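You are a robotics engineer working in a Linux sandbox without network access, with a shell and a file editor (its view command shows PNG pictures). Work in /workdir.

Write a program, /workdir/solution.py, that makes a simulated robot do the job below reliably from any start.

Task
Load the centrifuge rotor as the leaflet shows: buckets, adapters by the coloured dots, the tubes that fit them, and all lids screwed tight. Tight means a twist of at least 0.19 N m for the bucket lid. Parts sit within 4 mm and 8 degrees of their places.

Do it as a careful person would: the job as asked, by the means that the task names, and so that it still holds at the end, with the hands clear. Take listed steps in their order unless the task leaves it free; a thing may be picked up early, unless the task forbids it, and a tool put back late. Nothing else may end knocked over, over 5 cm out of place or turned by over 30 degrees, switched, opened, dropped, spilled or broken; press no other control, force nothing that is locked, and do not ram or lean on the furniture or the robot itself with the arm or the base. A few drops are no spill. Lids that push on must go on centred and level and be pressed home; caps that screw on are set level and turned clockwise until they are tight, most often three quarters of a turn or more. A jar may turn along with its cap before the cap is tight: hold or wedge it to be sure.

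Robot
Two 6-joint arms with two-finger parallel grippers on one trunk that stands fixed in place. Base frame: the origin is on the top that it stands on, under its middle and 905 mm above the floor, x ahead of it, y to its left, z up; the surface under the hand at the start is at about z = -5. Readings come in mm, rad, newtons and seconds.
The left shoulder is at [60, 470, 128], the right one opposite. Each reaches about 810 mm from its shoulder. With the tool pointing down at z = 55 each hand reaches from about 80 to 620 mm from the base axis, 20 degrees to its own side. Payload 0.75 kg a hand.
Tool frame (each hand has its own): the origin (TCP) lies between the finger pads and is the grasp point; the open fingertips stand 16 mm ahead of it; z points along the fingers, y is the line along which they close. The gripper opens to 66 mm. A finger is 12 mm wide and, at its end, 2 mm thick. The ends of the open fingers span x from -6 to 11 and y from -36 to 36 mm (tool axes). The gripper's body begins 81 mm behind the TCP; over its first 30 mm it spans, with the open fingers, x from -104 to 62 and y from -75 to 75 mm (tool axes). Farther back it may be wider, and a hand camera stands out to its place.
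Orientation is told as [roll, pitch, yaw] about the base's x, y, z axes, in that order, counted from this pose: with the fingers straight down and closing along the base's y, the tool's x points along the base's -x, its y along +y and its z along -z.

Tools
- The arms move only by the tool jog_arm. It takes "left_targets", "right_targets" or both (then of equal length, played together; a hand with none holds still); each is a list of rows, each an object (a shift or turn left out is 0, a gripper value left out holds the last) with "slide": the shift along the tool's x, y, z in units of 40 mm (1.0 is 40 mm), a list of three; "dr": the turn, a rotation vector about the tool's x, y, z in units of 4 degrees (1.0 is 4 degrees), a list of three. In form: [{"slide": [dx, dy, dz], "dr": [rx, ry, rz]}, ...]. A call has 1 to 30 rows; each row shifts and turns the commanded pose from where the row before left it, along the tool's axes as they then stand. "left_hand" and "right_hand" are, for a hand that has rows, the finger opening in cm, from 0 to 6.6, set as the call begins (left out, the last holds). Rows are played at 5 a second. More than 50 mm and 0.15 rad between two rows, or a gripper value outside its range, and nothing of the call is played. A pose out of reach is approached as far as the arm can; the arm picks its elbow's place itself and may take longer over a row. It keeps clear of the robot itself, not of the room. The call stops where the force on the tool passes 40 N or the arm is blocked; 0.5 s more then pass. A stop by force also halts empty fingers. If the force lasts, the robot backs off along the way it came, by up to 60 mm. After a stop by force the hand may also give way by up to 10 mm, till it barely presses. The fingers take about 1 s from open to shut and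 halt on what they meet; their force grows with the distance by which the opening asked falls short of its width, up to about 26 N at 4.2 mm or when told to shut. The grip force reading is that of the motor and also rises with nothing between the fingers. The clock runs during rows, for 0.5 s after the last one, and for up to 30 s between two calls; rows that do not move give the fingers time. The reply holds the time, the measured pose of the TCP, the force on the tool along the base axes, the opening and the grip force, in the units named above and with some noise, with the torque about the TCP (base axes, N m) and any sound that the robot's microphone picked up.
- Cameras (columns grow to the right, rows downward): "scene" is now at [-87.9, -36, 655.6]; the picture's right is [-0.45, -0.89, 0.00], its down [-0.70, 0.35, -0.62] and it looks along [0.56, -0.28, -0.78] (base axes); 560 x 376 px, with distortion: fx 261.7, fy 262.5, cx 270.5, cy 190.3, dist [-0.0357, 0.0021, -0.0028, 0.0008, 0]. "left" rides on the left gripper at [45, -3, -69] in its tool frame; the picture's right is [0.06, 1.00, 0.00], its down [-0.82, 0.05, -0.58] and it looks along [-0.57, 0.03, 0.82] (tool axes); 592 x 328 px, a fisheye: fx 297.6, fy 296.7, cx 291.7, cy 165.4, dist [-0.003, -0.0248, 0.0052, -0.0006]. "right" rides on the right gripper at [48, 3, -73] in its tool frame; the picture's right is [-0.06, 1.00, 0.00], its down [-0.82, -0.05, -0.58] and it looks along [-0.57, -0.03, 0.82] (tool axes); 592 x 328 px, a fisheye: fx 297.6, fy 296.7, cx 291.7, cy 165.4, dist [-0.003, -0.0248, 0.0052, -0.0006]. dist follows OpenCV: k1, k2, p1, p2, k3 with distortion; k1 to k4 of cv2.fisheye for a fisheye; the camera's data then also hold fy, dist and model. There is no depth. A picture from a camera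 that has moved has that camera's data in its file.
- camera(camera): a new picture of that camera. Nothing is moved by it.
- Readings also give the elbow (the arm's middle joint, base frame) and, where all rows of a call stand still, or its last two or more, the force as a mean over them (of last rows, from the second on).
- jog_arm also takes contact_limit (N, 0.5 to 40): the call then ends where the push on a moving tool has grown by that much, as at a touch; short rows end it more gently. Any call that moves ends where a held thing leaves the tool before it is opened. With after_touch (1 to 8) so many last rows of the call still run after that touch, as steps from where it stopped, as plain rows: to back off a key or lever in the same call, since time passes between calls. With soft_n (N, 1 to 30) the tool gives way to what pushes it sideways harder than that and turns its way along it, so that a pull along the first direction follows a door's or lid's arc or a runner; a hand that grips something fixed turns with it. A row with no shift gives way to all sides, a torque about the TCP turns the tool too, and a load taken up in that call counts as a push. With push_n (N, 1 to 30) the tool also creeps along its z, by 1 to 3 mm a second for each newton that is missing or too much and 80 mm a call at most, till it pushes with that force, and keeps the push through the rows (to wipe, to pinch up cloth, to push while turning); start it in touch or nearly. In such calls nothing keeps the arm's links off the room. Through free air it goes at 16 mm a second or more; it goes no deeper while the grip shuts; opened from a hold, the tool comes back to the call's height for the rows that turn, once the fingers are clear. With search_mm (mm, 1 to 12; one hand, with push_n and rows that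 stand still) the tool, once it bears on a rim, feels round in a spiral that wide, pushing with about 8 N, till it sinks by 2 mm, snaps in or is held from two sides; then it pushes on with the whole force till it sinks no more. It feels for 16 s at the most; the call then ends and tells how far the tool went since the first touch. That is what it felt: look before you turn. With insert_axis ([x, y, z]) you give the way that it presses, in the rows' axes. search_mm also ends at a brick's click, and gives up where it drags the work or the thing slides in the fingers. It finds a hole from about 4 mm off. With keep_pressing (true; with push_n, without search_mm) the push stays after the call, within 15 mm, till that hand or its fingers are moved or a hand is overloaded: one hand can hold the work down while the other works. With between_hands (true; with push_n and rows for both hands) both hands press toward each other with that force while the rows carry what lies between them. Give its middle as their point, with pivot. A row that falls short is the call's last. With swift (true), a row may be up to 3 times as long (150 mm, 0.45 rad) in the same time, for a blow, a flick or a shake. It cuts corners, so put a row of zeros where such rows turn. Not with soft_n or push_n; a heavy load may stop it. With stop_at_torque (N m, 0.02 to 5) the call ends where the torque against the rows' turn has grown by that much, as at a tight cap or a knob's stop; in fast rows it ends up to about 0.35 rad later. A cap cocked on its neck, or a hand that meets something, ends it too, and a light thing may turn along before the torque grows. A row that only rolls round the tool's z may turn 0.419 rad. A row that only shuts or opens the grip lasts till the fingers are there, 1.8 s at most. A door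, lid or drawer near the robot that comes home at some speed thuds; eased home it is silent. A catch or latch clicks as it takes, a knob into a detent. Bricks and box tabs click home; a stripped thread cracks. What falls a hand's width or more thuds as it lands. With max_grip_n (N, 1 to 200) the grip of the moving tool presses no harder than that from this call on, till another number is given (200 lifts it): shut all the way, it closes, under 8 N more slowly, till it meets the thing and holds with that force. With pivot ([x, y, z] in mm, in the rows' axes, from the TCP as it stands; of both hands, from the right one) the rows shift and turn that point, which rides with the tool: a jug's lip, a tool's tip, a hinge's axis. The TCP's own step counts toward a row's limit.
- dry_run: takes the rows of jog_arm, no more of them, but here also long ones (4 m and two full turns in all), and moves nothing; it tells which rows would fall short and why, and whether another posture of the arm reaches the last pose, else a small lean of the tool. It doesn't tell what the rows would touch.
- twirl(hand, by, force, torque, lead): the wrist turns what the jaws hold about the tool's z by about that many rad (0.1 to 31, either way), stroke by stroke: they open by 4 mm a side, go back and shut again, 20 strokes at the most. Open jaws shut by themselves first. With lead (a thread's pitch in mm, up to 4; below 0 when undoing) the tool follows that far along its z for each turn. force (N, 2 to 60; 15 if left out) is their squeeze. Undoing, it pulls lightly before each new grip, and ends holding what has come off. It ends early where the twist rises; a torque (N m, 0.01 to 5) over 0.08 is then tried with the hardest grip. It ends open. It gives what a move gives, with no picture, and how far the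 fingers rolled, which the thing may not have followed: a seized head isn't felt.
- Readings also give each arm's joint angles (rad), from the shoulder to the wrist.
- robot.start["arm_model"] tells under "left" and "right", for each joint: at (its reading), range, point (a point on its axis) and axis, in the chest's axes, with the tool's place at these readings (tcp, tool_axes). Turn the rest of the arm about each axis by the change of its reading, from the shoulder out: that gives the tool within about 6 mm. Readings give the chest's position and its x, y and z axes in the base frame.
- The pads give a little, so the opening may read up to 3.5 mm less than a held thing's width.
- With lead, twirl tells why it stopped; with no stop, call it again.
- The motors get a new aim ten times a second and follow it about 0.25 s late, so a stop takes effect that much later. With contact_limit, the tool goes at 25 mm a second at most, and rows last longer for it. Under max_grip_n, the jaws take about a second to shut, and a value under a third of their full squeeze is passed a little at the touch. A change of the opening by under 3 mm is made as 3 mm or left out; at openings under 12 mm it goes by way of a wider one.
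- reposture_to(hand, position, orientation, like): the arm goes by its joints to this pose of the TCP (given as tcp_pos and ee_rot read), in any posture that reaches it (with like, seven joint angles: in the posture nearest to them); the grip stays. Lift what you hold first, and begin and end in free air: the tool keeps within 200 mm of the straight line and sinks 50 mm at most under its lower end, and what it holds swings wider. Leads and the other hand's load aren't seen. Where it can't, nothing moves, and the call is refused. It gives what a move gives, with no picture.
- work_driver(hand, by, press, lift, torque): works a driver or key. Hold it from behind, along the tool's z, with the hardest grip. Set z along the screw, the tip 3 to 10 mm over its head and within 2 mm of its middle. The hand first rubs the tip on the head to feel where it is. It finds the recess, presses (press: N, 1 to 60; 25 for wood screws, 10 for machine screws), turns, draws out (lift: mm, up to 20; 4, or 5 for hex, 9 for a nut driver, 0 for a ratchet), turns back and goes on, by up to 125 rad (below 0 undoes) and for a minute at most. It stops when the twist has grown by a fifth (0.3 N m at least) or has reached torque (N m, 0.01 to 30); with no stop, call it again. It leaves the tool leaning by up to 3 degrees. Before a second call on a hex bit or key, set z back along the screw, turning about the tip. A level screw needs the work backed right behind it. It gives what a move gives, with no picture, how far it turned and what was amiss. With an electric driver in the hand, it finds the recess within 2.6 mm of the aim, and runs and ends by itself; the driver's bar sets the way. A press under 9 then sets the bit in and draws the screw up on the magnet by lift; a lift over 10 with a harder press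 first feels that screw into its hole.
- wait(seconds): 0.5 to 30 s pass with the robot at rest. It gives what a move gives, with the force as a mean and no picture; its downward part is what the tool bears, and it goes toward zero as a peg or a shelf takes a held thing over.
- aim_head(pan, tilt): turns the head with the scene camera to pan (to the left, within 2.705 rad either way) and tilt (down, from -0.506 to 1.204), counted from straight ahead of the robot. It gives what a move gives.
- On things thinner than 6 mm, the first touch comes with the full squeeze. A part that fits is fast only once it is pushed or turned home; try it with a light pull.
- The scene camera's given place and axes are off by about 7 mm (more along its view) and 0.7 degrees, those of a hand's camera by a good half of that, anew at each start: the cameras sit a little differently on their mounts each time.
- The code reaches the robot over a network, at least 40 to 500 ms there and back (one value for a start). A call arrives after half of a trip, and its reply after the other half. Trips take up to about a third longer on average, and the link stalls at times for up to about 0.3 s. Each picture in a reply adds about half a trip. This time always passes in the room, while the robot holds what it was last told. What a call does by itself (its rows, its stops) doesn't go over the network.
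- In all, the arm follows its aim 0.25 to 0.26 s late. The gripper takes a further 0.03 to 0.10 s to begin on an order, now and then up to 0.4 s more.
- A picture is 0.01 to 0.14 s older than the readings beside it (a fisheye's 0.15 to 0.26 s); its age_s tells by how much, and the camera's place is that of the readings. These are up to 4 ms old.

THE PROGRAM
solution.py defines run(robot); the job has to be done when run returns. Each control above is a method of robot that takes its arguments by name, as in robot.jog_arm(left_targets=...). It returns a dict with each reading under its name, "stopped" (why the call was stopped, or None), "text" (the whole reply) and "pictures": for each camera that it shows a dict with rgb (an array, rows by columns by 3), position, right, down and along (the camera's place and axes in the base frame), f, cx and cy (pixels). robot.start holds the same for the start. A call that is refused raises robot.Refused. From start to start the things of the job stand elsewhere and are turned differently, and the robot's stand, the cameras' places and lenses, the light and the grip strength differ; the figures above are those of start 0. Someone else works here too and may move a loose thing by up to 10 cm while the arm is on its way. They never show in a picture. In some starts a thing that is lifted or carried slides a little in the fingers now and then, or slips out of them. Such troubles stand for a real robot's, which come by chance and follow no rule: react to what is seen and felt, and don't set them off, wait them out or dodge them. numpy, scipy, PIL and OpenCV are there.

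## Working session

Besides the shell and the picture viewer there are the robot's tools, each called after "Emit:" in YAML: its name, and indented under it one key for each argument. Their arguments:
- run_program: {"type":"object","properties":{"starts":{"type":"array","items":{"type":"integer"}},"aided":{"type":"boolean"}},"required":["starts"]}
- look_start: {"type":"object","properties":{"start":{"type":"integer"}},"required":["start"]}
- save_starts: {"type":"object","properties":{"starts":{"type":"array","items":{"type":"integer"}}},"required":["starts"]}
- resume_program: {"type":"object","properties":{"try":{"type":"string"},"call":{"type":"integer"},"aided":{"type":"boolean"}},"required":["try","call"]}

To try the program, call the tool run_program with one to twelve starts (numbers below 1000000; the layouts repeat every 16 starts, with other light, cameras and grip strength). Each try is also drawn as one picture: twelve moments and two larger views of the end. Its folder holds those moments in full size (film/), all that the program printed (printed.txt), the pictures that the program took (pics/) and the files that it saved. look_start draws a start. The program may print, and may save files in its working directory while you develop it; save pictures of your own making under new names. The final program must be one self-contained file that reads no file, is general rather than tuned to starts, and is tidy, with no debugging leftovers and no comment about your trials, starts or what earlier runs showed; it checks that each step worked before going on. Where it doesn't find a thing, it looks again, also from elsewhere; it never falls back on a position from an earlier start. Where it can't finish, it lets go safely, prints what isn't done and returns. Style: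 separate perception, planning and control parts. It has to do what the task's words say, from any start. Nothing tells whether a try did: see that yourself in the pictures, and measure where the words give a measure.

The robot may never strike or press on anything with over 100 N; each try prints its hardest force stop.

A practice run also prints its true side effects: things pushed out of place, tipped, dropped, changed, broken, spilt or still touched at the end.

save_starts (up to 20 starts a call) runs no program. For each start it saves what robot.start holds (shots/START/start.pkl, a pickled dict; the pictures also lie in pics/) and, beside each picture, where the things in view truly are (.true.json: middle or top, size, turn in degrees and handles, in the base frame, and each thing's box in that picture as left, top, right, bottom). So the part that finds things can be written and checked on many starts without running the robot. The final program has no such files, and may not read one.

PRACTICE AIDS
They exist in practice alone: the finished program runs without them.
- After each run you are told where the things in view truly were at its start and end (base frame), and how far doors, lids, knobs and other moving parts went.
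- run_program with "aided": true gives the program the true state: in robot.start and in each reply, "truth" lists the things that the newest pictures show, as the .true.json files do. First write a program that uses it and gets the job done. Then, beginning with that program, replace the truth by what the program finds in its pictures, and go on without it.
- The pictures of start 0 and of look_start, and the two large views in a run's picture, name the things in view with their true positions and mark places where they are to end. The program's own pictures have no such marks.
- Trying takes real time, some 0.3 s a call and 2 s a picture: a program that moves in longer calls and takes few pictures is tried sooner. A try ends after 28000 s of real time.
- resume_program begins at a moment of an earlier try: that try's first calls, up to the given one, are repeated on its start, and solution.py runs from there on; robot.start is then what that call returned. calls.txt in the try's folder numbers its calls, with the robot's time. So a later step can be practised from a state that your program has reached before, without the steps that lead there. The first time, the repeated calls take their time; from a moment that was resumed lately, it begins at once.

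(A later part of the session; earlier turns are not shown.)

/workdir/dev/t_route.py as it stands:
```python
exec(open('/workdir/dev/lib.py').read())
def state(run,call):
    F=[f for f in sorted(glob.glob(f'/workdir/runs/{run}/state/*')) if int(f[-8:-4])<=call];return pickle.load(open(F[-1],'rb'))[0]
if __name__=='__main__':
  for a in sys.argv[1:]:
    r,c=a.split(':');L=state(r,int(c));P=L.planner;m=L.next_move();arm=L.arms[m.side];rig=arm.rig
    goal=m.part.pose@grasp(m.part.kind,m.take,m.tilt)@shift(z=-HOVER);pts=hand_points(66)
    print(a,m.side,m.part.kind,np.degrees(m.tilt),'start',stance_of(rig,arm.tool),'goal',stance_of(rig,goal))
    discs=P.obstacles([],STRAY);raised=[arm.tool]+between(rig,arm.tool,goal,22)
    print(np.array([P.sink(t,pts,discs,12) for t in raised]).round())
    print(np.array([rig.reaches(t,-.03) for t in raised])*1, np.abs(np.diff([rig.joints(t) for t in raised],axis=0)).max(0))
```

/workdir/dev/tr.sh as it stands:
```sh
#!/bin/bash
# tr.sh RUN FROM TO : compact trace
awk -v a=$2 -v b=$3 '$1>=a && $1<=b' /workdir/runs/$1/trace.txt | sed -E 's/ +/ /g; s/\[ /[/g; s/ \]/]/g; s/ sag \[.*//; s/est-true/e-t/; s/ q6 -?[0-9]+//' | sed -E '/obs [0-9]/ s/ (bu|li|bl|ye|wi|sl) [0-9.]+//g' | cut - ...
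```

Emit:
run_program:
  starts: [0,2,3,6,7,8,10,11,12,15]
  aided: true

```text
start 0: the program ran to its end; ended at 1459 s after 690 calls; force stops 0; side effects: none; picture: runs/021_start0/film.png
truly, at the start (base frame, mm): rotor bucket middle [300.0, -81.0, 38.0], turned 5.0 degrees; tube adapter middle [268.0, -420.0, 44.0], turned -85.0 degrees; wide culture tube middle [249.0, -592.0, 60.0], turned -85.0 degrees; rotor bucket middle [292.0, 19.0, 38.0], turned 5.0 degrees; tube adapter middle [358.0, -412.0, 44.0], turned -85.0 degrees; slim culture tube middle [311.0, -587.0, 60.0], turned -85.0 degrees; rotor bucket middle [390.0, -73.0, 38.0], turned 5.0 degrees; tube adapter middle [364.0, -492.0, 44.0], turned -85.0 degrees; wide culture tube middle [434.0, -577.0, 60.0], turned -85.0 degrees; rotor bucket middle [382.0, 26.0, 38.0], turned 5.0 degrees; tube adapter middle [274.0, -499.0, 44.0], turned -85.0 degrees; slim culture tube middle [372.0, -582.0, 60.0], turned -85.0 degrees; bucket lid middle [211.0, -88.0, 30.0], turned -85.0 degrees; bucket lid middle [203.0, 7.0, 30.0], turned -85.0 degrees; bucket lid middle [240.0, 105.0, 30.0], turned -85.0 degrees; bucket lid middle [330.0, 112.0, 30.0], turned -85.0 degrees
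truly, at the end (base frame, mm): rotor bucket middle [264.0, -205.0, 50.0], turned -41.0 degrees; tube adapter middle [368.0, -292.0, 60.0], turned -65.0 degrees; wide culture tube middle [368.0, -292.0, 78.0], turned -87.0 degrees; rotor bucket middle [271.0, -302.0, 50.0], turned 49.0 degrees; tube adapter middle [358.0, -198.0, 60.0], turned -65.0 degrees; slim culture tube middle [358.0, -198.0, 78.0], turned -24.0 degrees; rotor bucket middle [358.0, -197.0, 50.0], turned 49.0 degrees; tube adapter middle [264.0, -205.0, 60.0], turned -36.0 degrees; wide culture tube middle [264.0, -204.0, 78.0], turned -7.0 degrees; rotor bucket middle [367.0, -293.0, 50.0], turned -41.0 degrees; tube adapter middle [271.0, -302.0, 60.0], turned -37.0 degrees; slim culture tube middle [271.0, -303.0, 78.0], turned -37.0 degrees; bucket lid middle [264.0, -205.0, 111.0], turned 17.0 degrees; bucket lid middle [367.0, -293.0, 111.0], turned 134.0 degrees; bucket lid middle [358.0, -197.0, 111.0], turned 135.0 degrees; bucket lid middle [271.0, -302.0, 111.0], turned 138.0 degrees
65 DEVDROP bucket [ 299.6 -162.2   88.6] 0.0
65 the right arm stopped: stopped in row 1: the held thing left
225 heard: thud
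227 DEVDROP yellow adapter [ 369.1 -374.2  103. ] 0.0
227 the right arm stopped: stopped in row 1: the held thing left
358 DEVDROP wide tube [ 289.  -517.8   83.9] 0.0
358 the right arm stopped: stopped in row 1: the held thing left
471 DEVDROP lid [222.6 -11.2  75.2] 0.0
471 the right arm stopped: stopped in row 1: the held thing left
The rotor is loaded and all four lids are tight.
calls 690 wall 1930

start 2: the program ran to its end; ended at 914 s after 453 calls; force stops 0; side effects: none; picture: runs/021_start2/film.png
truly, at the start (base frame, mm): rotor bucket middle [330.0, -72.0, 33.0], turned 7.0 degrees; tube adapter middle [312.0, -412.0, 39.0], turned -83.0 degrees; wide culture tube middle [301.0, -585.0, 56.0], turned -83.0 degrees; rotor bucket middle [318.0, 27.0, 33.0], turned 7.0 degrees; tube adapter middle [402.0, -401.0, 39.0], turned -83.0 degrees; slim culture tube middle [362.0, -577.0, 56.0], turned -83.0 degrees; rotor bucket middle [420.0, -61.0, 33.0], turned 7.0 degrees; tube adapter middle [412.0, -480.0, 39.0], turned -83.0 degrees; wide culture tube middle [485.0, -562.0, 56.0], turned -83.0 degrees; rotor bucket middle [407.0, 38.0, 33.0], turned 7.0 degrees; tube adapter middle [322.0, -491.0, 39.0], turned -83.0 degrees; slim culture tube middle [424.0, -569.0, 56.0], turned -83.0 degrees; bucket lid middle [241.0, -83.0, 25.0], turned -83.0 degrees; bucket lid middle [229.0, 11.0, 25.0], turned -83.0 degrees; bucket lid middle [262.0, 111.0, 25.0], turned -83.0 degrees; bucket lid middle [351.0, 122.0, 25.0], turned -83.0 degrees
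truly, at the end (base frame, mm): rotor bucket middle [309.0, -294.0, 45.0], turned 53.0 degrees; tube adapter middle [298.0, -198.0, 55.0], turned -45.0 degrees; wide culture tube middle [405.0, -283.0, 74.0], turned -29.0 degrees; rotor bucket middle [405.0, -282.0, 45.0], turned -37.0 degrees; tube adapter middle [392.0, -186.0, 55.0], turned -61.0 degrees; slim culture tube middle [362.0, -577.0, 56.0], turned -83.0 degrees; rotor bucket middle [392.0, -186.0, 45.0], turned 52.0 degrees; tube adapter middle [405.0, -283.0, 55.0], turned -10.0 degrees; wide culture tube middle [299.0, -198.0, 74.0], turned 10.0 degrees; rotor bucket middle [299.0, -198.0, 45.0], turned -39.0 degrees; tube adapter middle [309.0, -295.0, 55.0], turned -44.0 degrees; slim culture tube middle [378.0, -340.0, 35.0], turned -133.0 degrees; bucket lid middle [241.0, -83.0, 25.0], turned -83.0 degrees; bucket lid middle [229.0, 11.0, 25.0], turned -83.0 degrees; bucket lid middle [262.0, 111.0, 25.0], turned -83.0 degrees; bucket lid middle [351.0, 122.0, 25.0], turned -83.0 degrees
65 DEVDROP bucket [333.4 -70.   90.2] 0.0
65 the right arm stopped: stopped in row 1: the held thing left
210 heard: thud
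212 DEVDROP blue adapter [ 415.5 -459.2  100.1] 0.0
212 the right arm stopped: stopped in row 1: the held thing left
389 heard: thud
391 DEVDROP slim tube [ 410.7 -373.9  100.3] 0.0
391 the right arm stopped: stopped in row 1: the held thing left
451 a slim tube is not found
Not done, because a slim tube is not found: place 1 lacks its lid; place 2 lacks its slim tube, lid; place 3 lacks its lid; place 4 lacks its slim tube, lid
calls 453 wall 1063

start 3: the program ran to its end; ended at 1260 s after 498 calls; force stops 0; side effects: none; picture: runs/021_start3/film.png
truly, at the start (base frame, mm): rotor bucket middle [311.0, -169.0, 42.0], turned 7.0 degrees; tube adapter middle [294.0, -509.0, 48.0], turned -83.0 degrees; wide culture tube middle [282.0, -682.0, 65.0], turned -83.0 degrees; rotor bucket middle [298.0, -70.0, 42.0], turned 7.0 degrees; tube adapter middle [383.0, -498.0, 48.0], turned -83.0 degrees; slim culture tube middle [344.0, -674.0, 65.0], turned -83.0 degrees; rotor bucket middle [400.0, -158.0, 42.0], turned 7.0 degrees; tube adapter middle [393.0, -577.0, 48.0], turned -83.0 degrees; wide culture tube middle [467.0, -658.0, 65.0], turned -83.0 degrees; rotor bucket middle [388.0, -59.0, 42.0], turned 7.0 degrees; tube adapter middle [304.0, -588.0, 48.0], turned -83.0 degrees; slim culture tube middle [405.0, -666.0, 65.0], turned -83.0 degrees; bucket lid middle [222.0, -180.0, 34.0], turned -83.0 degrees; bucket lid middle [210.0, -86.0, 34.0], turned -83.0 degrees; bucket lid middle [242.0, 14.0, 34.0], turned -83.0 degrees; bucket lid middle [332.0, 25.0, 34.0], turned -83.0 degrees
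truly, at the end (base frame, mm): rotor bucket middle [290.0, -390.0, 54.0], turned 52.0 degrees; tube adapter middle [280.0, -294.0, 64.0], turned -30.0 degrees; wide culture tube middle [388.0, -379.0, 83.0], turned -16.0 degrees; rotor bucket middle [387.0, -379.0, 54.0], turned -38.0 degrees; tube adapter middle [374.0, -283.0, 64.0], turned -45.0 degrees; slim culture tube middle [289.0, -391.0, 83.0], turned -30.0 degrees; rotor bucket middle [279.0, -295.0, 54.0], turned -38.0 degrees; tube adapter middle [387.0, -379.0, 64.0], turned -48.0 degrees; wide culture tube middle [281.0, -294.0, 83.0], turned -2.0 degrees; rotor bucket middle [374.0, -283.0, 54.0], turned 52.0 degrees; tube adapter middle [289.0, -391.0, 64.0], turned -30.0 degrees; slim culture tube middle [374.0, -283.0, 83.0], turned -14.0 degrees; bucket lid middle [173.0, -137.0, 37.0], turned -99.0 degrees; bucket lid middle [210.0, -85.0, 34.0], turned -84.0 degrees; bucket lid middle [243.0, 14.0, 34.0], turned -83.0 degrees; bucket lid middle [332.0, 25.0, 34.0], turned -83.0 degrees
63 heard: thud
65 DEVDROP bucket [374.5 -94.   87. ] 0.0
65 the right arm stopped: stopped in row 1: the held thing left
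123 heard: thud
125 DEVDROP bucket [296.3 -65.   89.1] 0.0
125 the right arm stopped: stopped in row 1: the held thing left
234 DEVDROP blue adapter [ 391.3 -572.4   87.9] 0.0
234 the right arm stopped: stopped in row 1: the held thing left
430 DEVDROP lid [ 240.4 -251.   151.8] 0.0
430 the right arm stopped: stopped in row 1: the held thing left
496 a lid is not found
Not done, because a lid is not found: place 1 lacks its lid; place 2 lacks its lid; place 3 lacks its lid; place 4 lacks its lid
calls 498 wall 1593

start 6: the program ran to its end; ended at 845 s after 443 calls; force stops 0; side effects: none; picture: runs/021_start6/film.png
truly, at the start (base frame, mm): rotor bucket middle [329.0, 213.0, 35.0], turned -8.0 degrees; tube adapter middle [224.0, -111.0, 41.0], turned -98.0 degrees; wide culture tube middle [169.0, -275.0, 57.0], turned -98.0 degrees; rotor bucket middle [342.0, 312.0, 35.0], turned -8.0 degrees; tube adapter middle [314.0, -123.0, 41.0], turned -98.0 degrees; slim culture tube middle [230.0, -283.0, 57.0], turned -98.0 degrees; rotor bucket middle [418.0, 201.0, 35.0], turned -8.0 degrees; tube adapter middle [303.0, -202.0, 41.0], turned -98.0 degrees; wide culture tube middle [353.0, -300.0, 57.0], turned -98.0 degrees; rotor bucket middle [431.0, 300.0, 35.0], turned -8.0 degrees; tube adapter middle [214.0, -190.0, 41.0], turned -98.0 degrees; slim culture tube middle [292.0, -292.0, 57.0], turned -98.0 degrees; bucket lid middle [240.0, 225.0, 27.0], turned -98.0 degrees; bucket lid middle [252.0, 319.0, 27.0], turned -98.0 degrees; bucket lid middle [310.0, 407.0, 27.0], turned -98.0 degrees; bucket lid middle [399.0, 395.0, 27.0], turned -98.0 degrees
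truly, at the end (base frame, mm): rotor bucket middle [253.0, 2.0, 47.0], turned 37.0 degrees; tube adapter middle [266.0, 98.0, 57.0], turned 84.0 degrees; wide culture tube middle [267.0, 98.0, 75.0], turned -97.0 degrees; rotor bucket middle [360.0, 85.0, 47.0], turned 37.0 degrees; tube adapter middle [253.0, 2.0, 57.0], turned -91.0 degrees; slim culture tube middle [360.0, 85.0, 75.0], turned -63.0 degrees; rotor bucket middle [347.0, -11.0, 47.0], turned -53.0 degrees; tube adapter middle [347.0, -11.0, 57.0], turned -90.0 degrees; wide culture tube middle [346.0, -11.0, 75.0], turned -78.0 degrees; rotor bucket middle [266.0, 99.0, 47.0], turned -53.0 degrees; tube adapter middle [360.0, 85.0, 57.0], turned -61.0 degrees; slim culture tube middle [281.0, -63.0, 5.0], turned 66.0 degrees; bucket lid middle [240.0, 225.0, 27.0], turned -98.0 degrees; bucket lid middle [252.0, 319.0, 27.0], turned -98.0 degrees; bucket lid middle [310.0, 407.0, 27.0], turned -98.0 degrees; bucket lid middle [399.0, 395.0, 27.0], turned -98.0 degrees
210 DEVDROP blue adapter [238.4 -36.  101.7] 0.0
210 the left arm stopped: stopped in row 1: the held thing left 
357 DEVDROP slim tube [ 296.5 -245.2   70.3] 0.0
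357 the right arm stopped: stopped in row 1: the held thing left
441 no part for the next step can be brought to the rotor
Not done, because no part for the next step can be brought to the rotor: place 1 lacks its lid; place 2 lacks its lid; place 3 lacks its lid; place 4 lacks its slim tube, lid
calls 443 wall 1020

start 7: the program ran to its end; ended at 1441 s after 644 calls; force stops 0; side effects: none; picture: runs/021_start7/film.png
truly, at the start (base frame, mm): rotor bucket middle [292.0, -83.0, 34.0], turned 4.0 degrees; tube adapter middle [257.0, -422.0, 40.0], turned -86.0 degrees; wide culture tube middle [236.0, -594.0, 56.0], turned -86.0 degrees; rotor bucket middle [284.0, 17.0, 34.0], turned 4.0 degrees; tube adapter middle [346.0, -415.0, 40.0], turned -86.0 degrees; slim culture tube middle [298.0, -589.0, 56.0], turned -86.0 degrees; rotor bucket middle [382.0, -77.0, 34.0], turned 4.0 degrees; tube adapter middle [352.0, -495.0, 40.0], turned -86.0 degrees; wide culture tube middle [422.0, -580.0, 56.0], turned -86.0 degrees; rotor bucket middle [374.0, 23.0, 34.0], turned 4.0 degrees; tube adapter middle [262.0, -501.0, 40.0], turned -86.0 degrees; slim culture tube middle [360.0, -585.0, 56.0], turned -86.0 degrees; bucket lid middle [202.0, -90.0, 26.0], turned -86.0 degrees; bucket lid middle [195.0, 5.0, 26.0], turned -86.0 degrees; bucket lid middle [233.0, 103.0, 26.0], turned -86.0 degrees; bucket lid middle [323.0, 110.0, 26.0], turned -86.0 degrees
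truly, at the end (base frame, mm): rotor bucket middle [357.0, -295.0, 46.0], turned -42.0 degrees; tube adapter middle [255.0, -206.0, 56.0], turned -54.0 degrees; wide culture tube middle [358.0, -294.0, 74.0], turned -116.0 degrees; rotor bucket middle [350.0, -201.0, 46.0], turned 48.0 degrees; tube adapter middle [350.0, -201.0, 56.0], turned -49.0 degrees; slim culture tube middle [350.0, -202.0, 74.0], turned -8.0 degrees; rotor bucket middle [262.0, -304.0, 46.0], turned 48.0 degrees; tube adapter middle [357.0, -295.0, 56.0], turned -53.0 degrees; wide culture tube middle [255.0, -205.0, 74.0], turned -5.0 degrees; rotor bucket middle [255.0, -206.0, 46.0], turned -42.0 degrees; tube adapter middle [262.0, -304.0, 56.0], turned -37.0 degrees; slim culture tube middle [263.0, -304.0, 74.0], turned -37.0 degrees; bucket lid middle [357.0, -295.0, 107.0], turned 152.0 degrees; bucket lid middle [350.0, -201.0, 107.0], turned 24.0 degrees; bucket lid middle [262.0, -304.0, 107.0], turned 143.0 degrees; bucket lid middle [255.0, -206.0, 107.0], turned 148.0 degrees
155 heard: thud
157 DEVDROP yellow adapter [ 344.7 -371.5  101.6] 0.0
157 the right arm stopped: stopped in row 1: the held thing left
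323 heard: thud
325 DEVDROP wide tube [ 240.8 -461.9   85.3] 0.0
325 the right arm stopped: stopped in row 1: the held thing left
416 DEVDROP lid [229.3 -62.1  74.7] 0.0
416 the right arm stopped: stopped in row 1: the held thing left
The rotor is loaded and all four lids are tight.
calls 644 wall 1876

start 8: the program ran to its end; ended at 1418 s after 710 calls; force stops 0; side effects: none; picture: runs/021_start8/film.png
truly, at the start (base frame, mm): rotor bucket middle [312.0, 104.0, 39.0], turned 2.0 degrees; tube adapter middle [267.0, -234.0, 45.0], turned -88.0 degrees; wide culture tube middle [241.0, -405.0, 62.0], turned -88.0 degrees; rotor bucket middle [308.0, 204.0, 39.0], turned 2.0 degrees; tube adapter middle [357.0, -230.0, 45.0], turned -88.0 degrees; slim culture tube middle [303.0, -402.0, 62.0], turned -88.0 degrees; rotor bucket middle [402.0, 108.0, 39.0], turned 2.0 degrees; tube adapter middle [360.0, -310.0, 45.0], turned -88.0 degrees; wide culture tube middle [427.0, -397.0, 62.0], turned -88.0 degrees; rotor bucket middle [398.0, 207.0, 39.0], turned 2.0 degrees; tube adapter middle [270.0, -314.0, 45.0], turned -88.0 degrees; slim culture tube middle [365.0, -400.0, 62.0], turned -88.0 degrees; bucket lid middle [222.0, 100.0, 31.0], turned -88.0 degrees; bucket lid middle [218.0, 195.0, 31.0], turned -88.0 degrees; bucket lid middle [259.0, 292.0, 31.0], turned -88.0 degrees; bucket lid middle [349.0, 295.0, 31.0], turned -88.0 degrees
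truly, at the end (base frame, mm): rotor bucket middle [269.0, -21.0, 51.0], turned -44.0 degrees; tube adapter middle [369.0, -113.0, 61.0], turned -85.0 degrees; wide culture tube middle [268.0, -21.0, 80.0], turned -24.0 degrees; rotor bucket middle [273.0, -116.0, 51.0], turned -133.0 degrees; tube adapter middle [366.0, -16.0, 61.0], turned -71.0 degrees; slim culture tube middle [366.0, -15.0, 80.0], turned -41.0 degrees; rotor bucket middle [370.0, -112.0, 51.0], turned -44.0 degrees; tube adapter middle [269.0, -21.0, 61.0], turned -54.0 degrees; wide culture tube middle [370.0, -113.0, 80.0], turned -85.0 degrees; rotor bucket middle [366.0, -16.0, 51.0], turned 47.0 degrees; tube adapter middle [273.0, -116.0, 61.0], turned -56.0 degrees; slim culture tube middle [272.0, -117.0, 80.0], turned -45.0 degrees; bucket lid middle [366.0, -16.0, 112.0], turned 130.0 degrees; bucket lid middle [370.0, -112.0, 112.0], turned -151.0 degrees; bucket lid middle [269.0, -21.0, 112.0], turned 101.0 degrees; bucket lid middle [273.0, -116.0, 112.0], turned 86.0 degrees
306 heard: thud
308 DEVDROP blue adapter [ 332.1 -215.7  100.9] 0.0
308 the right arm stopped: stopped in row 1: the held thing left
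The rotor is loaded and all four lids are tight.
calls 710 wall 1880

start 10: the program ran to its end; ended at 1548 s after 792 calls; force stops 0; side effects: none; picture: runs/021_start10/film.png
truly, at the start (base frame, mm): rotor bucket middle [295.0, 200.0, 40.0], turned -9.0 degrees; tube adapter middle [183.0, -122.0, 46.0], turned -99.0 degrees; wide culture tube middle [124.0, -284.0, 62.0], turned -99.0 degrees; rotor bucket middle [311.0, 298.0, 40.0], turned -9.0 degrees; tube adapter middle [272.0, -136.0, 46.0], turned -99.0 degrees; slim culture tube middle [185.0, -294.0, 62.0], turned -99.0 degrees; rotor bucket middle [384.0, 185.0, 40.0], turned -9.0 degrees; tube adapter middle [260.0, -215.0, 46.0], turned -99.0 degrees; wide culture tube middle [308.0, -314.0, 62.0], turned -99.0 degrees; rotor bucket middle [400.0, 284.0, 40.0], turned -9.0 degrees; tube adapter middle [171.0, -201.0, 46.0], turned -99.0 degrees; slim culture tube middle [246.0, -304.0, 62.0], turned -99.0 degrees; bucket lid middle [207.0, 214.0, 32.0], turned -99.0 degrees; bucket lid middle [221.0, 308.0, 32.0], turned -99.0 degrees; bucket lid middle [281.0, 394.0, 32.0], turned -99.0 degrees; bucket lid middle [370.0, 380.0, 32.0], turned -99.0 degrees
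truly, at the end (base frame, mm): rotor bucket middle [307.0, -24.0, 52.0], turned -54.0 degrees; tube adapter middle [307.0, -25.0, 62.0], turned -110.0 degrees; wide culture tube middle [229.0, 88.0, 80.0], turned -108.0 degrees; rotor bucket middle [214.0, -10.0, 52.0], turned 35.0 degrees; tube adapter middle [215.0, -9.0, 62.0], turned -89.0 degrees; slim culture tube middle [215.0, -9.0, 80.0], turned -144.0 degrees; rotor bucket middle [229.0, 86.0, 52.0], turned -55.0 degrees; tube adapter middle [229.0, 87.0, 62.0], turned -79.0 degrees; wide culture tube middle [307.0, -24.0, 80.0], turned -170.0 degrees; rotor bucket middle [325.0, 70.0, 52.0], turned 35.0 degrees; tube adapter middle [325.0, 69.0, 62.0], turned -49.0 degrees; slim culture tube middle [325.0, 70.0, 80.0], turned -79.0 degrees; bucket lid middle [307.0, -24.0, 113.0], turned -92.0 degrees; bucket lid middle [214.0, -10.0, 113.0], turned 48.0 degrees; bucket lid middle [229.0, 86.0, 113.0], turned 125.0 degrees; bucket lid middle [325.0, 70.0, 113.0], turned 135.0 degrees
137 the bucket does not come over its place
411 DEVDROP wide tube [ 261.3 -118.3   95.8] 0.0
411 the right arm stopped: stopped in row 1: the held thing left
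430 the fingers do not get round the wide tube
437 the fingers do not get round the wide tube
504 heard: thud
506 DEVDROP slim tube [ 192.9 -197.3   89.5] 0.0
506 the right arm stopped: stopped in row 1: the held thing left
558 heard: thud
560 DEVDROP lid [236.5 145.3 151.1] 0.0
560 the left arm stopped: stopped in row 1: the held thing left 
The rotor is loaded and all four lids are tight.
calls 792 wall 2090

start 11: the program ran to its end; ended at 1305 s after 576 calls; force stops 0; side effects: none; picture: runs/021_start11/film.png
truly, at the start (base frame, mm): rotor bucket middle [322.0, -113.0, 34.0], turned 0.0 degrees; tube adapter middle [261.0, -448.0, 40.0], turned -90.0 degrees; wide culture tube middle [228.0, -618.0, 56.0], turned -90.0 degrees; rotor bucket middle [322.0, -13.0, 34.0], turned 0.0 degrees; tube adapter middle [351.0, -448.0, 40.0], turned -90.0 degrees; slim culture tube middle [290.0, -618.0, 56.0], turned -90.0 degrees; rotor bucket middle [412.0, -113.0, 34.0], turned 0.0 degrees; tube adapter middle [351.0, -528.0, 40.0], turned -90.0 degrees; wide culture tube middle [414.0, -618.0, 56.0], turned -90.0 degrees; rotor bucket middle [412.0, -13.0, 34.0], turned 0.0 degrees; tube adapter middle [261.0, -528.0, 40.0], turned -90.0 degrees; slim culture tube middle [352.0, -618.0, 56.0], turned -90.0 degrees; bucket lid middle [232.0, -113.0, 26.0], turned -90.0 degrees; bucket lid middle [232.0, -18.0, 26.0], turned -90.0 degrees; bucket lid middle [278.0, 77.0, 26.0], turned -90.0 degrees; bucket lid middle [368.0, 77.0, 26.0], turned -90.0 degrees
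truly, at the end (base frame, mm): rotor bucket middle [275.0, -331.0, 46.0], turned 44.0 degrees; tube adapter middle [273.0, -236.0, 56.0], turned -48.0 degrees; wide culture tube middle [371.0, -331.0, 74.0], turned -15.0 degrees; rotor bucket middle [274.0, -235.0, 46.0], turned -46.0 degrees; tube adapter middle [274.0, -331.0, 56.0], turned -62.0 degrees; slim culture tube middle [371.0, -236.0, 74.0], turned -31.0 degrees; rotor bucket middle [371.0, -235.0, 46.0], turned 44.0 degrees; tube adapter middle [371.0, -330.0, 56.0], turned -44.0 degrees; wide culture tube middle [273.0, -236.0, 74.0], turned -17.0 degrees; rotor bucket middle [371.0, -330.0, 46.0], turned -46.0 degrees; tube adapter middle [371.0, -236.0, 56.0], turned -50.0 degrees; slim culture tube middle [274.0, -331.0, 74.0], turned -30.0 degrees; bucket lid middle [371.0, -330.0, 107.0], turned 133.0 degrees; bucket lid middle [371.0, -235.0, 107.0], turned 144.0 degrees; bucket lid middle [274.0, -235.0, 107.0], turned 139.0 degrees; bucket lid middle [275.0, -331.0, 107.0], turned 142.0 degrees
314 DEVDROP slim tube [ 308.6 -559.5   75.1] 0.0
314 the right arm stopped: stopped in row 1: the held thing left
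The rotor is loaded and all four lids are tight.
calls 576 wall 1744

start 12: the program ran to its end; ended at 1862 s after 731 calls; force stops 0; side effects: none; picture: runs/021_start12/film.png
truly, at the start (base frame, mm): rotor bucket middle [302.0, -71.0, 39.0], turned 11.0 degrees; tube adapter middle [304.0, -412.0, 45.0], turned -79.0 degrees; wide culture tube middle [302.0, -585.0, 62.0], turned -79.0 degrees; rotor bucket middle [283.0, 27.0, 39.0], turned 11.0 degrees; tube adapter middle [392.0, -395.0, 45.0], turned -79.0 degrees; slim culture tube middle [363.0, -574.0, 62.0], turned -79.0 degrees; rotor bucket middle [390.0, -55.0, 39.0], turned 11.0 degrees; tube adapter middle [407.0, -474.0, 45.0], turned -79.0 degrees; wide culture tube middle [485.0, -551.0, 62.0], turned -79.0 degrees; rotor bucket middle [372.0, 43.0, 39.0], turned 11.0 degrees; tube adapter middle [318.0, -490.0, 45.0], turned -79.0 degrees; slim culture tube middle [424.0, -562.0, 62.0], turned -79.0 degrees; bucket lid middle [213.0, -88.0, 31.0], turned -79.0 degrees; bucket lid middle [196.0, 6.0, 31.0], turned -79.0 degrees; bucket lid middle [223.0, 107.0, 31.0], turned -79.0 degrees; bucket lid middle [311.0, 124.0, 31.0], turned -79.0 degrees
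truly, at the end (base frame, mm): rotor bucket middle [295.0, -295.0, 51.0], turned 54.0 degrees; tube adapter middle [278.0, -198.0, 61.0], turned -44.0 degrees; wide culture tube middle [388.0, -277.0, 80.0], turned -15.0 degrees; rotor bucket middle [370.0, -182.0, 51.0], turned 54.0 degrees; tube adapter middle [295.0, -294.0, 61.0], turned -58.0 degrees; slim culture tube middle [370.0, -182.0, 80.0], turned -28.0 degrees; rotor bucket middle [278.0, -198.0, 51.0], turned -35.0 degrees; tube adapter middle [389.0, -277.0, 61.0], turned -55.0 degrees; wide culture tube middle [277.0, -198.0, 80.0], turned 16.0 degrees; rotor bucket middle [388.0, -277.0, 51.0], turned -36.0 degrees; tube adapter middle [371.0, -182.0, 61.0], turned -40.0 degrees; slim culture tube middle [296.0, -295.0, 80.0], turned -34.0 degrees; bucket lid middle [295.0, -295.0, 112.0], turned 159.0 degrees; bucket lid middle [370.0, -182.0, 112.0], turned 115.0 degrees; bucket lid middle [388.0, -277.0, 112.0], turned 148.0 degrees; bucket lid middle [278.0, -198.0, 112.0], turned 37.0 degrees
186 DROP yellow adapter from [ 394.5 -397.4   45.1] hand x [-1.  -0.3]
186 the right arm stopped: stopped in row 6 (right hand): the he
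308 DEVDROP wide tube [ 318.9 -530.8   74.8] 0.0
308 the right arm stopped: stopped in row 1: the held thing left
434 DEVDROP lid [ 237.1 -121.   124.5] 0.0
434 the right arm stopped: stopped in row 1: the held thing left
459 DEVDROP lid [379.6  38.2  74. ] 0.0
459 the left arm stopped: stopped in row 1: the held thing left 
481 DROP lid from [381.6  38.5  57.3] hand x [-0.7  0.7]
481 the left arm stopped: stopped in row 5 (left hand): the held
The rotor is loaded and all four lids are tight.
calls 731 wall 2303

start 15: the program ran to its end; ended at 1470 s after 662 calls; force stops 0; side effects: none; picture: runs/021_start15/film.png
truly, at the start (base frame, mm): rotor bucket middle [309.0, -65.0, 33.0], turned 10.0 degrees; tube adapter middle [310.0, -405.0, 39.0], turned -80.0 degrees; wide culture tube middle [307.0, -578.0, 56.0], turned -80.0 degrees; rotor bucket middle [291.0, 34.0, 33.0], turned 10.0 degrees; tube adapter middle [398.0, -389.0, 39.0], turned -80.0 degrees; slim culture tube middle [368.0, -567.0, 56.0], turned -80.0 degrees; rotor bucket middle [398.0, -49.0, 33.0], turned 10.0 degrees; tube adapter middle [412.0, -468.0, 39.0], turned -80.0 degrees; wide culture tube middle [490.0, -545.0, 56.0], turned -80.0 degrees; rotor bucket middle [380.0, 50.0, 33.0], turned 10.0 degrees; tube adapter middle [324.0, -484.0, 39.0], turned -80.0 degrees; slim culture tube middle [429.0, -556.0, 56.0], turned -80.0 degrees; bucket lid middle [221.0, -81.0, 25.0], turned -80.0 degrees; bucket lid middle [204.0, 13.0, 25.0], turned -80.0 degrees; bucket lid middle [231.0, 114.0, 25.0], turned -80.0 degrees; bucket lid middle [320.0, 130.0, 25.0], turned -80.0 degrees
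truly, at the end (base frame, mm): rotor bucket middle [302.0, -288.0, 45.0], turned 54.0 degrees; tube adapter middle [397.0, -269.0, 55.0], turned -72.0 degrees; wide culture tube middle [397.0, -269.0, 74.0], turned -24.0 degrees; rotor bucket middle [285.0, -192.0, 45.0], turned 144.0 degrees; tube adapter middle [302.0, -288.0, 55.0], turned -55.0 degrees; slim culture tube middle [378.0, -175.0, 74.0], turned 21.0 degrees; rotor bucket middle [396.0, -269.0, 45.0], turned -36.0 degrees; tube adapter middle [285.0, -192.0, 55.0], turned -29.0 degrees; wide culture tube middle [285.0, -193.0, 74.0], turned 25.0 degrees; rotor bucket middle [379.0, -176.0, 45.0], turned 54.0 degrees; tube adapter middle [378.0, -176.0, 55.0], turned -41.0 degrees; slim culture tube middle [302.0, -289.0, 74.0], turned -25.0 degrees; bucket lid middle [285.0, -192.0, 106.0], turned 169.0 degrees; bucket lid middle [302.0, -288.0, 106.0], turned 167.0 degrees; bucket lid middle [396.0, -269.0, 106.0], turned 134.0 degrees; bucket lid middle [379.0, -176.0, 106.0], turned 139.0 degrees
322 DEVDROP slim tube [ 343.5 -447.7  100.9] 0.0
322 the right arm stopped: stopped in row 1: the held thing left
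421 DEVDROP lid [232.6 -53.2  92.1] 0.0
421 the right arm stopped: stopped in row 1: the held thing left
The rotor is loaded and all four lids are tight.
calls 662 wall 1856
```

```bash
cd /workdir; dev/tr.sh 021_start3 430 470 | grep -v " go " | cut -c1-220 | head -40; cat dev/show.py
```

```text
 430 SOUND DEVDROP lid [240.4 -251. 151.8] 0.0
 430 SETBACK the right arm stopped: stopped in row 1: the held thing left the tool
 430 > recover
 432 > advance t=891 wall 1114
 433 obs 162 ro 0.81
 433 > find_again lid
 433 > find_on_bench lid
 436 obs 163 search lid [262.9 -250.7] [169. -133.5 27.2] ax [1. -0.1 0.]
 439 obs 164 search lid [169.1 -133.5]
 441 obs 165 search lid [242.2 -248.8] [152.9 -361.1 27.2] ax [-1. -0.1 0.]
 445 obs 166 ro 0.88 li* 0.14
 445 lid moved [0. 0. -0.] [-0. -0. 0.] at [183.3 -357.7 27.2] e-t [-20.1 -224.1 -9.8] tilt 90.0/103 yaw -99
 447 obs 167 search lid [230. -203.9] [220.6 -30.5 27.2] ax [-1. 0.3 0.] [130.9 -240.4 27.2] ax [-1. -0.1 0.]
 449 obs 168 li* 0.12
 449 lid moved [-0. 0. -0.] [-0. 0. -0.] at [249.7 -40. 27.2] e-t [-22.4 -44.5 -6.8] tilt 90.0/0 yaw -83
 451 obs 169 li* 0.10
 451 lid moved [0. 0. -0.] [-0. -0. 0.] at [161.2 -236.5 27.2] e-t [-42.1 -103.4 -9.8] tilt 90.0/103 yaw -99
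 453 obs 170 search lid [258.4 -335.8]
 455 obs 171 search lid [105. -211.2]
 457 obs 172 search lid [375.6 -186.7]
 459 obs 173 search lid [139.8 -315.9]
 461 obs 174 search lid [392.1 -325.7]
 463 obs 175 search lid [213.5 -64.9]
 465 obs 176 search lid [286.1 -483.3]
 467 obs 177 search lid [87.8 -79.9]
 469 obs 178 search lid [359.1 -47.7]
"""show.py RUN:N ... [crop=x0,y0,x1,y1] [s=scale] : picture and fitted overlay"""
exec(open('/workdir/dev/lib.py').read())
o=dict(a.split('=') for a in sys.argv[1:] if '=' in a);s=float(o.get('s',1.3));rows=[]
for a in sys.argv[1:]:
    if '=' in a: continue
    r,n=a.split(':');w,v,sought,T=load_obs(r,int(n))
    if 'pre' not in o: m=w.observe(v,sought);print(a,{t.kind:round(float(x),2) for t,x in m.items() if t in sought})
    A,B=plain(v,s),overlay(v,w,s)
    if 'crop' in o: x0,y0,x1,y1=[int(int(x)*s) for x in o['crop'].split(',')];A,B=A[y0:y1,x0:x1],B[y0:y1,x0:x1]
    rows.append(B if 'one' in o else np.hstack([A,B]))
H,W=max(r.shape[0] for r in rows),max(r.shape[1] for r in rows);rows=[np.pad(r,((0,H-r.shape[0]),(0,W-r.shape[1]),(0,0))) for r in rows]
k=int(o.get('cols',1));rows+=[0*rows[0]]*(-len(rows)%k)
save(np.vstack([np.hstack(rows[i:i+k]) for i in range(0,len(rows),k)]))
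```

```bash
cd /workdir && python3 dev/show.py 021_start3:163 021_start3:164 one=1 pre=1 s=1.6 cols=2
```

```text
(no output)
```

View /tmp/o.png

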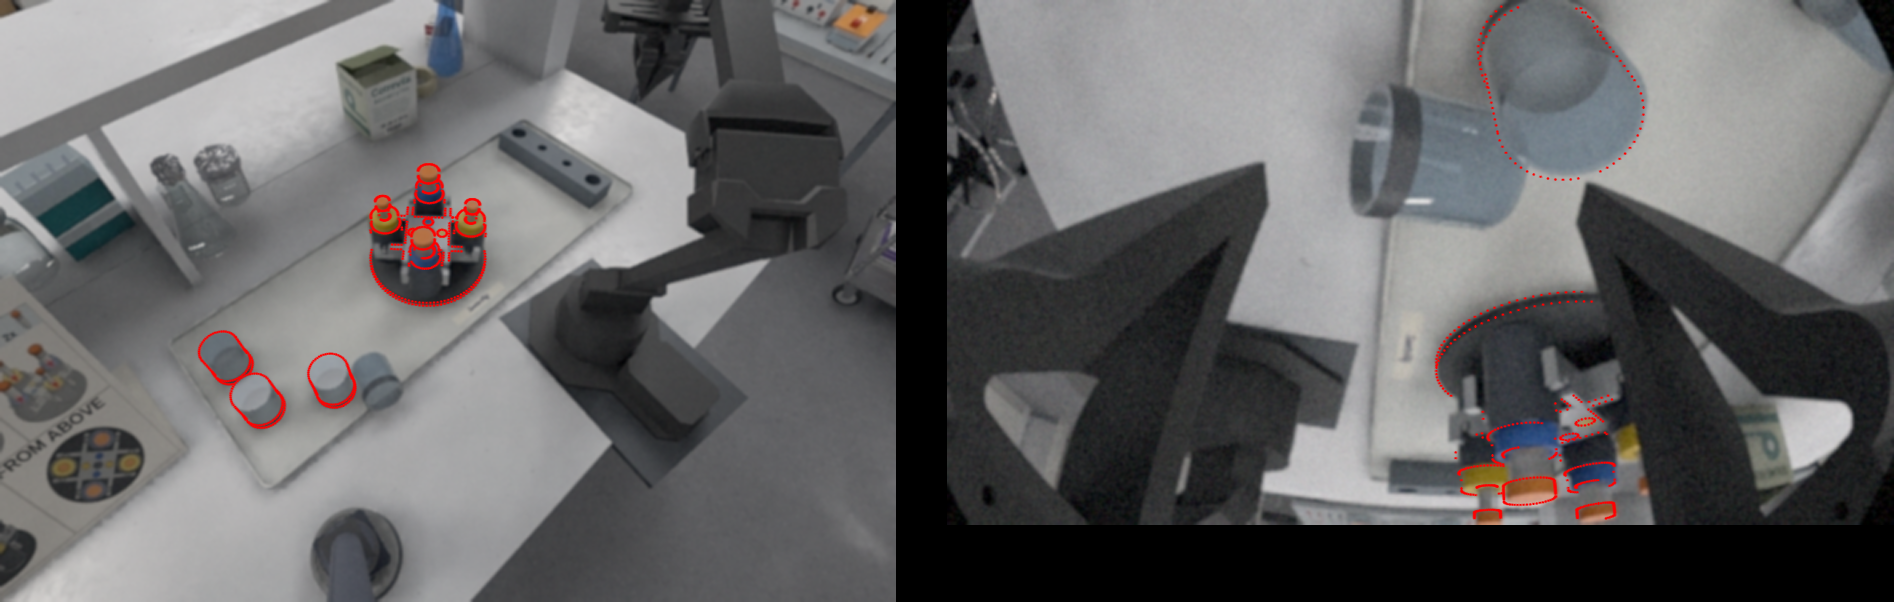

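```bash
cd /workdir && dev/tr.sh 021_start2 391 410 | grep -v " go " | cut -c1-220 | head -20; dev/tr.sh 021_start6 357 445 | grep -v " go " | grep -E "> take|search|slim tube moved|SETB" | cut -c1-220 | head -30; dev/tr.sh 021_start10 411 460 | cut -c1-220 | head -70
```

```text
 391 SOUND DEVDROP slim tube [410.7 -373.9 100.3] 0.0
 391 SETBACK the right arm stopped: stopped in row 1: the held thing left the tool
 391 > recover
 393 > advance t=729 wall 891
 394 obs 142 ro 0.82
 394 > find_again slim tube
 394 > find_on_bench slim tube
 397 obs 143 search slim tube [332.8 -358.]
 399 obs 144 search slim tube [410.6 -374.]
 401 obs 145 search slim tube [442.5 -368.5]
 403 obs 146 search slim tube [304.6 -385.4]
 405 obs 147 search slim tube [460. -507.4]
 407 obs 148 search slim tube [425. -229.6]
 409 obs 149 search slim tube [319.4 -526.]
 357 SETBACK the right arm stopped: stopped in row 1: the held thing left the tool
 363 obs 121 search slim tube [225. -130.7] [280.5 -64.6 10.8] ax [-0.9 0.4 -0.]
 365 obs 122 search slim tube [232.7 -43.8] [280.2 -65.8 10.8] ax [-0.9 0.4 0.]
 367 slim tube moved [2.2 -2.1 4.9] [0.3 0.6 0.] at [334.8 -91. 15.7] e-t [1.4 -4.9 11.3] tilt 89.4/88 yaw 66
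 369 slim tube moved [-2.9 0.8 1.7] [-0.2 -0.4 -0.2] at [331.8 -90.2 17.4] e-t [-1.5 -3.9 12.5] tilt 89.8/88 yaw 66
 370 > take right slim tube tilt 35 cost 3.06 slot 1
 372 slim tube moved [-0.3 0.5 -0.1] [0.2 0.2 -0.] at [227.4 -285. 3.9] e-t [-2.4 -1.2 4.2] tilt 0.2/0 yaw -98
 374 slim tube moved [-0.1 0.2 -0.] [0.1 0. -0.] at [227.4 -284.9 3.9] e-t [-2.5 -1.1 4.2] tilt 0.3/0 yaw -98
 378 slim tube moved [0.2 1.2 0.2] [0.7 -0.1 -0.3] at [228.9 -285.8 54.8] e-t [-3.2 -1.7 4.1] tilt 1.0/1 yaw -98
 381 slim tube moved [0.3 2. -0.2] [0.7 -0.2 -0.] at [358.9 84.4 123.5] e-t [-0.8 -1.3 4.7] tilt 0.9/1 yaw -61
 390 slim tube moved [0.6 -0.7 -0.] [-0.1 0.2 -0.] at [359.2 82.3 22.5] e-t [-0.6 -2.5 4.7] tilt 0.3/0 yaw -63
 391 > take right wide tube tilt 30 cost 2.24 slot 2
 416 > take right wide tube tilt 15 cost 0.56 slot 0
 441 SETBACK no part for the next step can be brought to the rotor
 411 SOUND DEVDROP wide tube [261.3 -118.3 95.8] 0.0
 411 go r 21 [259.5 -118.6 207.8] err [30.4 -201.6 -32.1] [-0.6 0.3 -11.] F [-2.1 -5.4 -0.6] Tz -0.02 w 0.0 foot 95.8 e-t [110.8 36.3 137.1] tilt 0.7/88 yaw -121
 411 SETBACK the right arm stopped: stopped in row 1: the held thing left the tool
 411 > recover
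 413 go r 6 [249.6 -132.4 253.7] err [1. 1.5 5.] [0.7 -0.5 0.] F [0.8 0.2 -8.1] Tz 0.01 w 0.0
 413 > advance t=736 wall 918
 414 obs 140 ro 0.91
 414 > find_again wide tube
 414 > find_on_bench wide tube
 415 go r 15 [243.5 -409.8 296.3] err [1.9 4. 1.3] [0.6 -0.3 0.2] F [8.5 5.3 7.1] Tz -0.08 w 0.0
 416 go r 11 [203.9 -595.2 293.7] err [-1.4 -2.8 -1.3] [0.3 0.3 -0.1] F [-4.6 6.9 -8.4] Tz -0.01 w 0.0
 417 obs 141 search wide tube [199.7 -63.9] [150. -156.3 16.8] ax [-0.9 0.5 0.]
 419 go r 24 [99.7 -163.8 159.8] err [-0.8 1.8 -0.2] [0. -0.4 0.3] F [1. 2.2 6.5] Tz -0.01 w 66.0
 420 obs 142 search wide tube [105.3 -129.8] [151.5 -158.4 16.8] ax [-0.9 0.5 0.]
 421 go r 7 [151.1 -188. 137.3] err [-0.4 0.2 0.5] [0. 0.1 0.1] F [0.3 1.4 5.8] Tz -0.02 w 66.0
 422 obs 143 ro 0.78 wi* 0.81
 422 wide tube moved [1.8 0.2 -1.2] [1.1 1.9 1.] at [202.2 -187.8 15.6] e-t [1.7 -5.1 1.8] tilt 87.8/88 yaw -121
 423 go r 12 [136. -189.6 137.3] err [1. -0.8 -0.6] [-0.2 -0.3 0.1] F [3.9 12.6 1.1] Tz 0.01 w 66.0
 424 obs 144 ro 0.81 wi* 0.76
 424 wide tube moved [-1.7 -0.2 0.2] [-0.1 -0.1 -0.2] at [200.5 -188. 15.8] e-t [0.2 -5.1 2.] tilt 87.9/88 yaw -121
 424 > advance t=767 wall 956
 425 obs 145 ro 0.92
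 425 > take right wide tube tilt -75 cost 15.23 slot [308.0, -318.0, 1]
 426 go r 17 [88.6 -138.2 76.9] err [0.2 1.6 -1.4] [0.2 0.1 -0.3] F [0.4 2.7 7.] Tz -0.00 w 45.1
 427 obs 146 ro 0.85 wi* 0.89
 427 wide tube moved [0.1 1. -0.2] [-0.2 -0.4 0.4] at [200.6 -186.1 14.1] e-t [0.1 -3.4 -0.6] tilt 88.6/88 yaw -121
 428 go r 4 [96.2 -137.1 50.7] err [-0.5 -0.3 -1.1] [0.2 0.1 -0.1] F [-1.2 3. 6.8] Tz -0.03 w 45.1
 429 obs 147 ro 1.00 wi* 0.89
 429 wide tube moved [-0.2 -0.2 -0.1] [-0. -0. -0.1] at [200.5 -186.3 14.] e-t [-0. -3.5 -0.7] tilt 88.7/88 yaw -121
 430 go r 6 [104.5 -134.3 31.5] err [-1.4 -0.2 6.1] [0.3 -0.2 0.] F [-4.5 -5.7 20.2] Tz 0.08 w 45.8
 430 SETBACK the fingers do not get round the wide tube
 430 > recover
 431 go r 4 [95.9 -137.3 54.] err [1.4 0. -5.6] [-0.4 0.2 -0.3] F [0.2 -1.3 -9.] Tz 0.04 w 45.1
 431 > advance t=780 wall 972
 432 obs 148 ro 0.91
 432 > take right wide tube tilt -75 cost 15.53 slot [308.0, -318.0, 1]
 433 go r 5 [86.9 -141.2 77.3] err [-0.8 -1.8 0.2] [0.1 0. -0.] F [0.2 11.5 -3.9] Tz -0.01 w 45.1
 434 obs 149 ro 0.85 wi* 0.90
 434 wide tube moved [0.2 0.3 0.4] [-0.1 -0.1 0.1] at [200.6 -186. 14.4] e-t [0.1 -3.4 -0.4] tilt 88.8/88 yaw -121
 435 go r 4 [95.4 -134.6 53.3] err [-1.2 2.1 1.5] [-0. 0.1 0.2] F [-0.9 2.6 6.7] Tz -0.05 w 45.1
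 436 obs 150 ro 0.93 wi* 0.91
 436 wide tube moved [0.2 0.1 -0.6] [0.1 0.2 0.2] at [200.8 -185.9 13.8] e-t [0.2 -3.4 -0.7] tilt 88.5/88 yaw -121
 437 go r 6 [106.2 -135.3 31.] err [0.2 -1.2 5.5] [-0.1 -0.1 0.6] F [-6.4 -6. 25.4] Tz 0.11 w 46.0
 437 SETBACK the fingers do not get round the wide tube
 437 > recover
 438 go r 4 [97.3 -140. 51.8] err [0.9 -1.7 -7.4] [-0.3 0.2 -0.6] F [1.3 -0.3 -8.9] Tz 0.00 w 45.1
 438 > advance t=789 wall 985
 439 obs 151 ro 0.89
 439 > take right wide tube tilt 90 cost 21.15 slot 0
 441 go r 30 [97.8 -145.9 79.9] err [0.5 -0.4 1.4] [0.4 -0.1 -0.2] F [-0.8 12.4 -0.4] Tz -0.04 w 45.1
 442 obs 152 ro 0.87 wi* 0.82
 442 wide tube moved [0.2 -1.3 0.9] [0.2 0.4 -0.5] at [201. -187.3 14.7] e-t [0.7 -4.3 0.6] tilt 88.1/88 yaw -121
 443 go r 4 [102.1 -139.2 53.4] err [1. 0.4 -0.7] [-0.1 -0.2 0.4] F [-1.1 3.1 7.7] Tz -0.06 w 45.1
 444 obs 153 ro 0.92 wi* 0.78
 444 wide tube moved [0.4 -0.3 -0.2] [0.2 0.3 0.1] at [201.5 -187.5 14.5] e-t [1.1 -4.6 0.8] tilt 87.7/88 yaw -121
 445 go r 6 [104.1 -132.6 29.3] err [-0.4 0.8 1.7] [0.2 -0. -0.] F [-0.1 -2.8 13.5] Tz -0.01 w 45.5
 447 go r 8 [104.1 -133.6 78.2] err [0.1 -1.3 -0.2] [-0.3 -0.1 -0.2] F [1.4 -0.6 -10.7] Tz 0.03 w 32.4 foot 65.1 e-t [1.6 -4.4 1.1] tilt 88.0/88 yaw -121
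 448 obs 154 ro 0.87 wi* 0.93
 448 wide tube moved [-0. -1.2 0.5] [-0.2 -0.2 -0.6] at [201.8 -189.7 65.6] e-t [1.9 -5. 1.3] tilt 88.3/88 yaw -121
 448 > insert
 449 go r 16 [311. -33.9 239.5] err [1.2 1.4 -2.1] [0. -0.1 0.4] F [-8. -5.8 1.9] Tz 0.07 w 32.4 foot 126.6 e-t [0.3 -6.5 -3.2] tilt 0.1/0 yaw -168
 449 > line_up
 450 go r 2 [308.4 -34.7 230.9] err [-1.3 0.7 -1.2] [0. -0.1 0.2] F [2.1 0.8 5.7] Tz 0.08 w 32.4 foot 117.9 e-t [0.7 -6.3 -3.9] tilt 0.0/0 yaw -168
 451 obs 155 wi* 0.67
 451 wide tube moved [0.3 -0.8 -0.6] [-0.1 -0.2 -0.] at [308.1 -26. 117.3] e-t [0.8 -6.9 -4.4] tilt 0.3/0 yaw -168
 452 go r 2 [309.2 -34.5 225.3] err [-0.7 0.4 2.1] [-0.1 0.1 0.3] F [2.1 2.2 5.7] Tz 0.04 w 32.4 foot 111.7 e-t [0.2 -6.6 -4.] tilt 0.1/0 yaw -168
 453 go r 3 [309.5 -35.4 242.] err [-0.4 -0.5 -0.2] [-0.2 -0.2 -0.] F [0.2 -1.1 -10.7] Tz -0.02 w 32.4 foot 128.4 e-t [0.8 -6.6 -3.4] tilt 0.2/0 yaw -168
 454 go r 2 [310.8 -33.9 231.2] err [0.9 1. -1.5] [0.4 -0.2 0.] F [0.9 2.4 4.8] Tz 0.03 w 32.4 foot 117.6 e-t [0.1 -6.6 -4.1] tilt 0.4/0 yaw -168
 455 obs 156 wi* 0.62
 455 wide tube moved [0.2 -0.1 -0.7] [0.3 -0.1 -0.] at [310.4 -24.3 117.] e-t [0.2 -7. -4.8] tilt 0.8/0 yaw -168
```

```bash
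cd /workdir && cat dev/t_search.py dev/ed.py; python3 dev/show.py 021_start2:143 021_start2:144 one=1 pre=1 s=1.6 cols=2
```

```text
"""replays recorded searches: t_search.py RUN[:from:to] ..."""
import os;os.environ['OMP_NUM_THREADS']=os.environ['OPENBLAS_NUM_THREADS']='1'
_n=__name__;__name__='x';exec(open('/workdir/dev/t_route.py').read());__name__=_n
import re;cv2.setNumThreads(1)
def one(a):
    r,*lim=a.split(':');lo,hi=map(int,lim) if lim else(60,9999);r=r if '_' in r else '018_start'+r;out=[]
    for l in open(f'/workdir/runs/{r}/trace.txt'):
        m=re.match(r'\s*(\d+)\s+obs (\d+) search ([a-z ]+) \[([^\]]*)\]',l)
        if m and lo<=int(m[1])<=hi:
            L=state(r,int(m[1]));w,v,_,T=load_obs(r,int(m[2]));k=m[3];c=np.array(m[4].split(),float);t0=time.time()
            P=w.search(v,k,L.planner.bench_spots(c,*((170,4) if v.lens.fisheye else(450,5))),WAYS_TO_REST)
            U=[x for x in T if x['name']==NAME[k] and not any(NAME.get(t.kind)==NAME[k] and not t.lost and norm(t.middle-x['centre'])<20 for t in w.things)]
            s='%s%s %s'%('h' if v.lens.fisheye else 'S',m[2],k[:2])
            for x in U[:1]: s+=' (t%d d%.0f)'%(x['tilt'],norm(c-x['centre'][:2]))
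            for p in P[:3]:
                ok=any(norm(apply(p,UP*SHAPES[k].height/2)-x['centre'])<25 for x in U);s+=' OK%.0f/%.0f'%(np.degrees(slant(p)),np.degrees(bearing(p[:,2]))*(abs(p[2,2])<.5)) if ok else ' x'
            out.append(s)
    return a+': '+'; '.join(out)
if __name__=='__main__':
    from multiprocessing import Pool
    with Pool(2) as p: print('\n'.join(p.map(one,sys.argv[1:],1)))
def sub(f,a,b,n=1):
    f={'a':'a_geometry','b':'b_parts','c':'c_perception','d':'d_planning','e':'e_control','f':'f_job'}.get(f,f);f=f if '/' in f else f'/workdir/src/{f}.py'
    s=open(f).read();assert s.count(a)>=1,(f,a);assert n!=1 or s.count(a)==1,('many',f,a);open(f,'w').write(s.replace(a,b))
def cut(f,a,b,new):
    """replace from the start of a up to (not including) b"""
    f={'a':'a_geometry','b':'b_parts','c':'c_perception','d':'d_planning','e':'e_control','f':'f_job'}.get(f,f);f=f if '/' in f else f'/workdir/src/{f}.py'
    s=open(f).read();i=s.index(a);j=s.index(b,i+1) if b else len(s);open(f,'w').write(s[:i]+new+s[j:])
```

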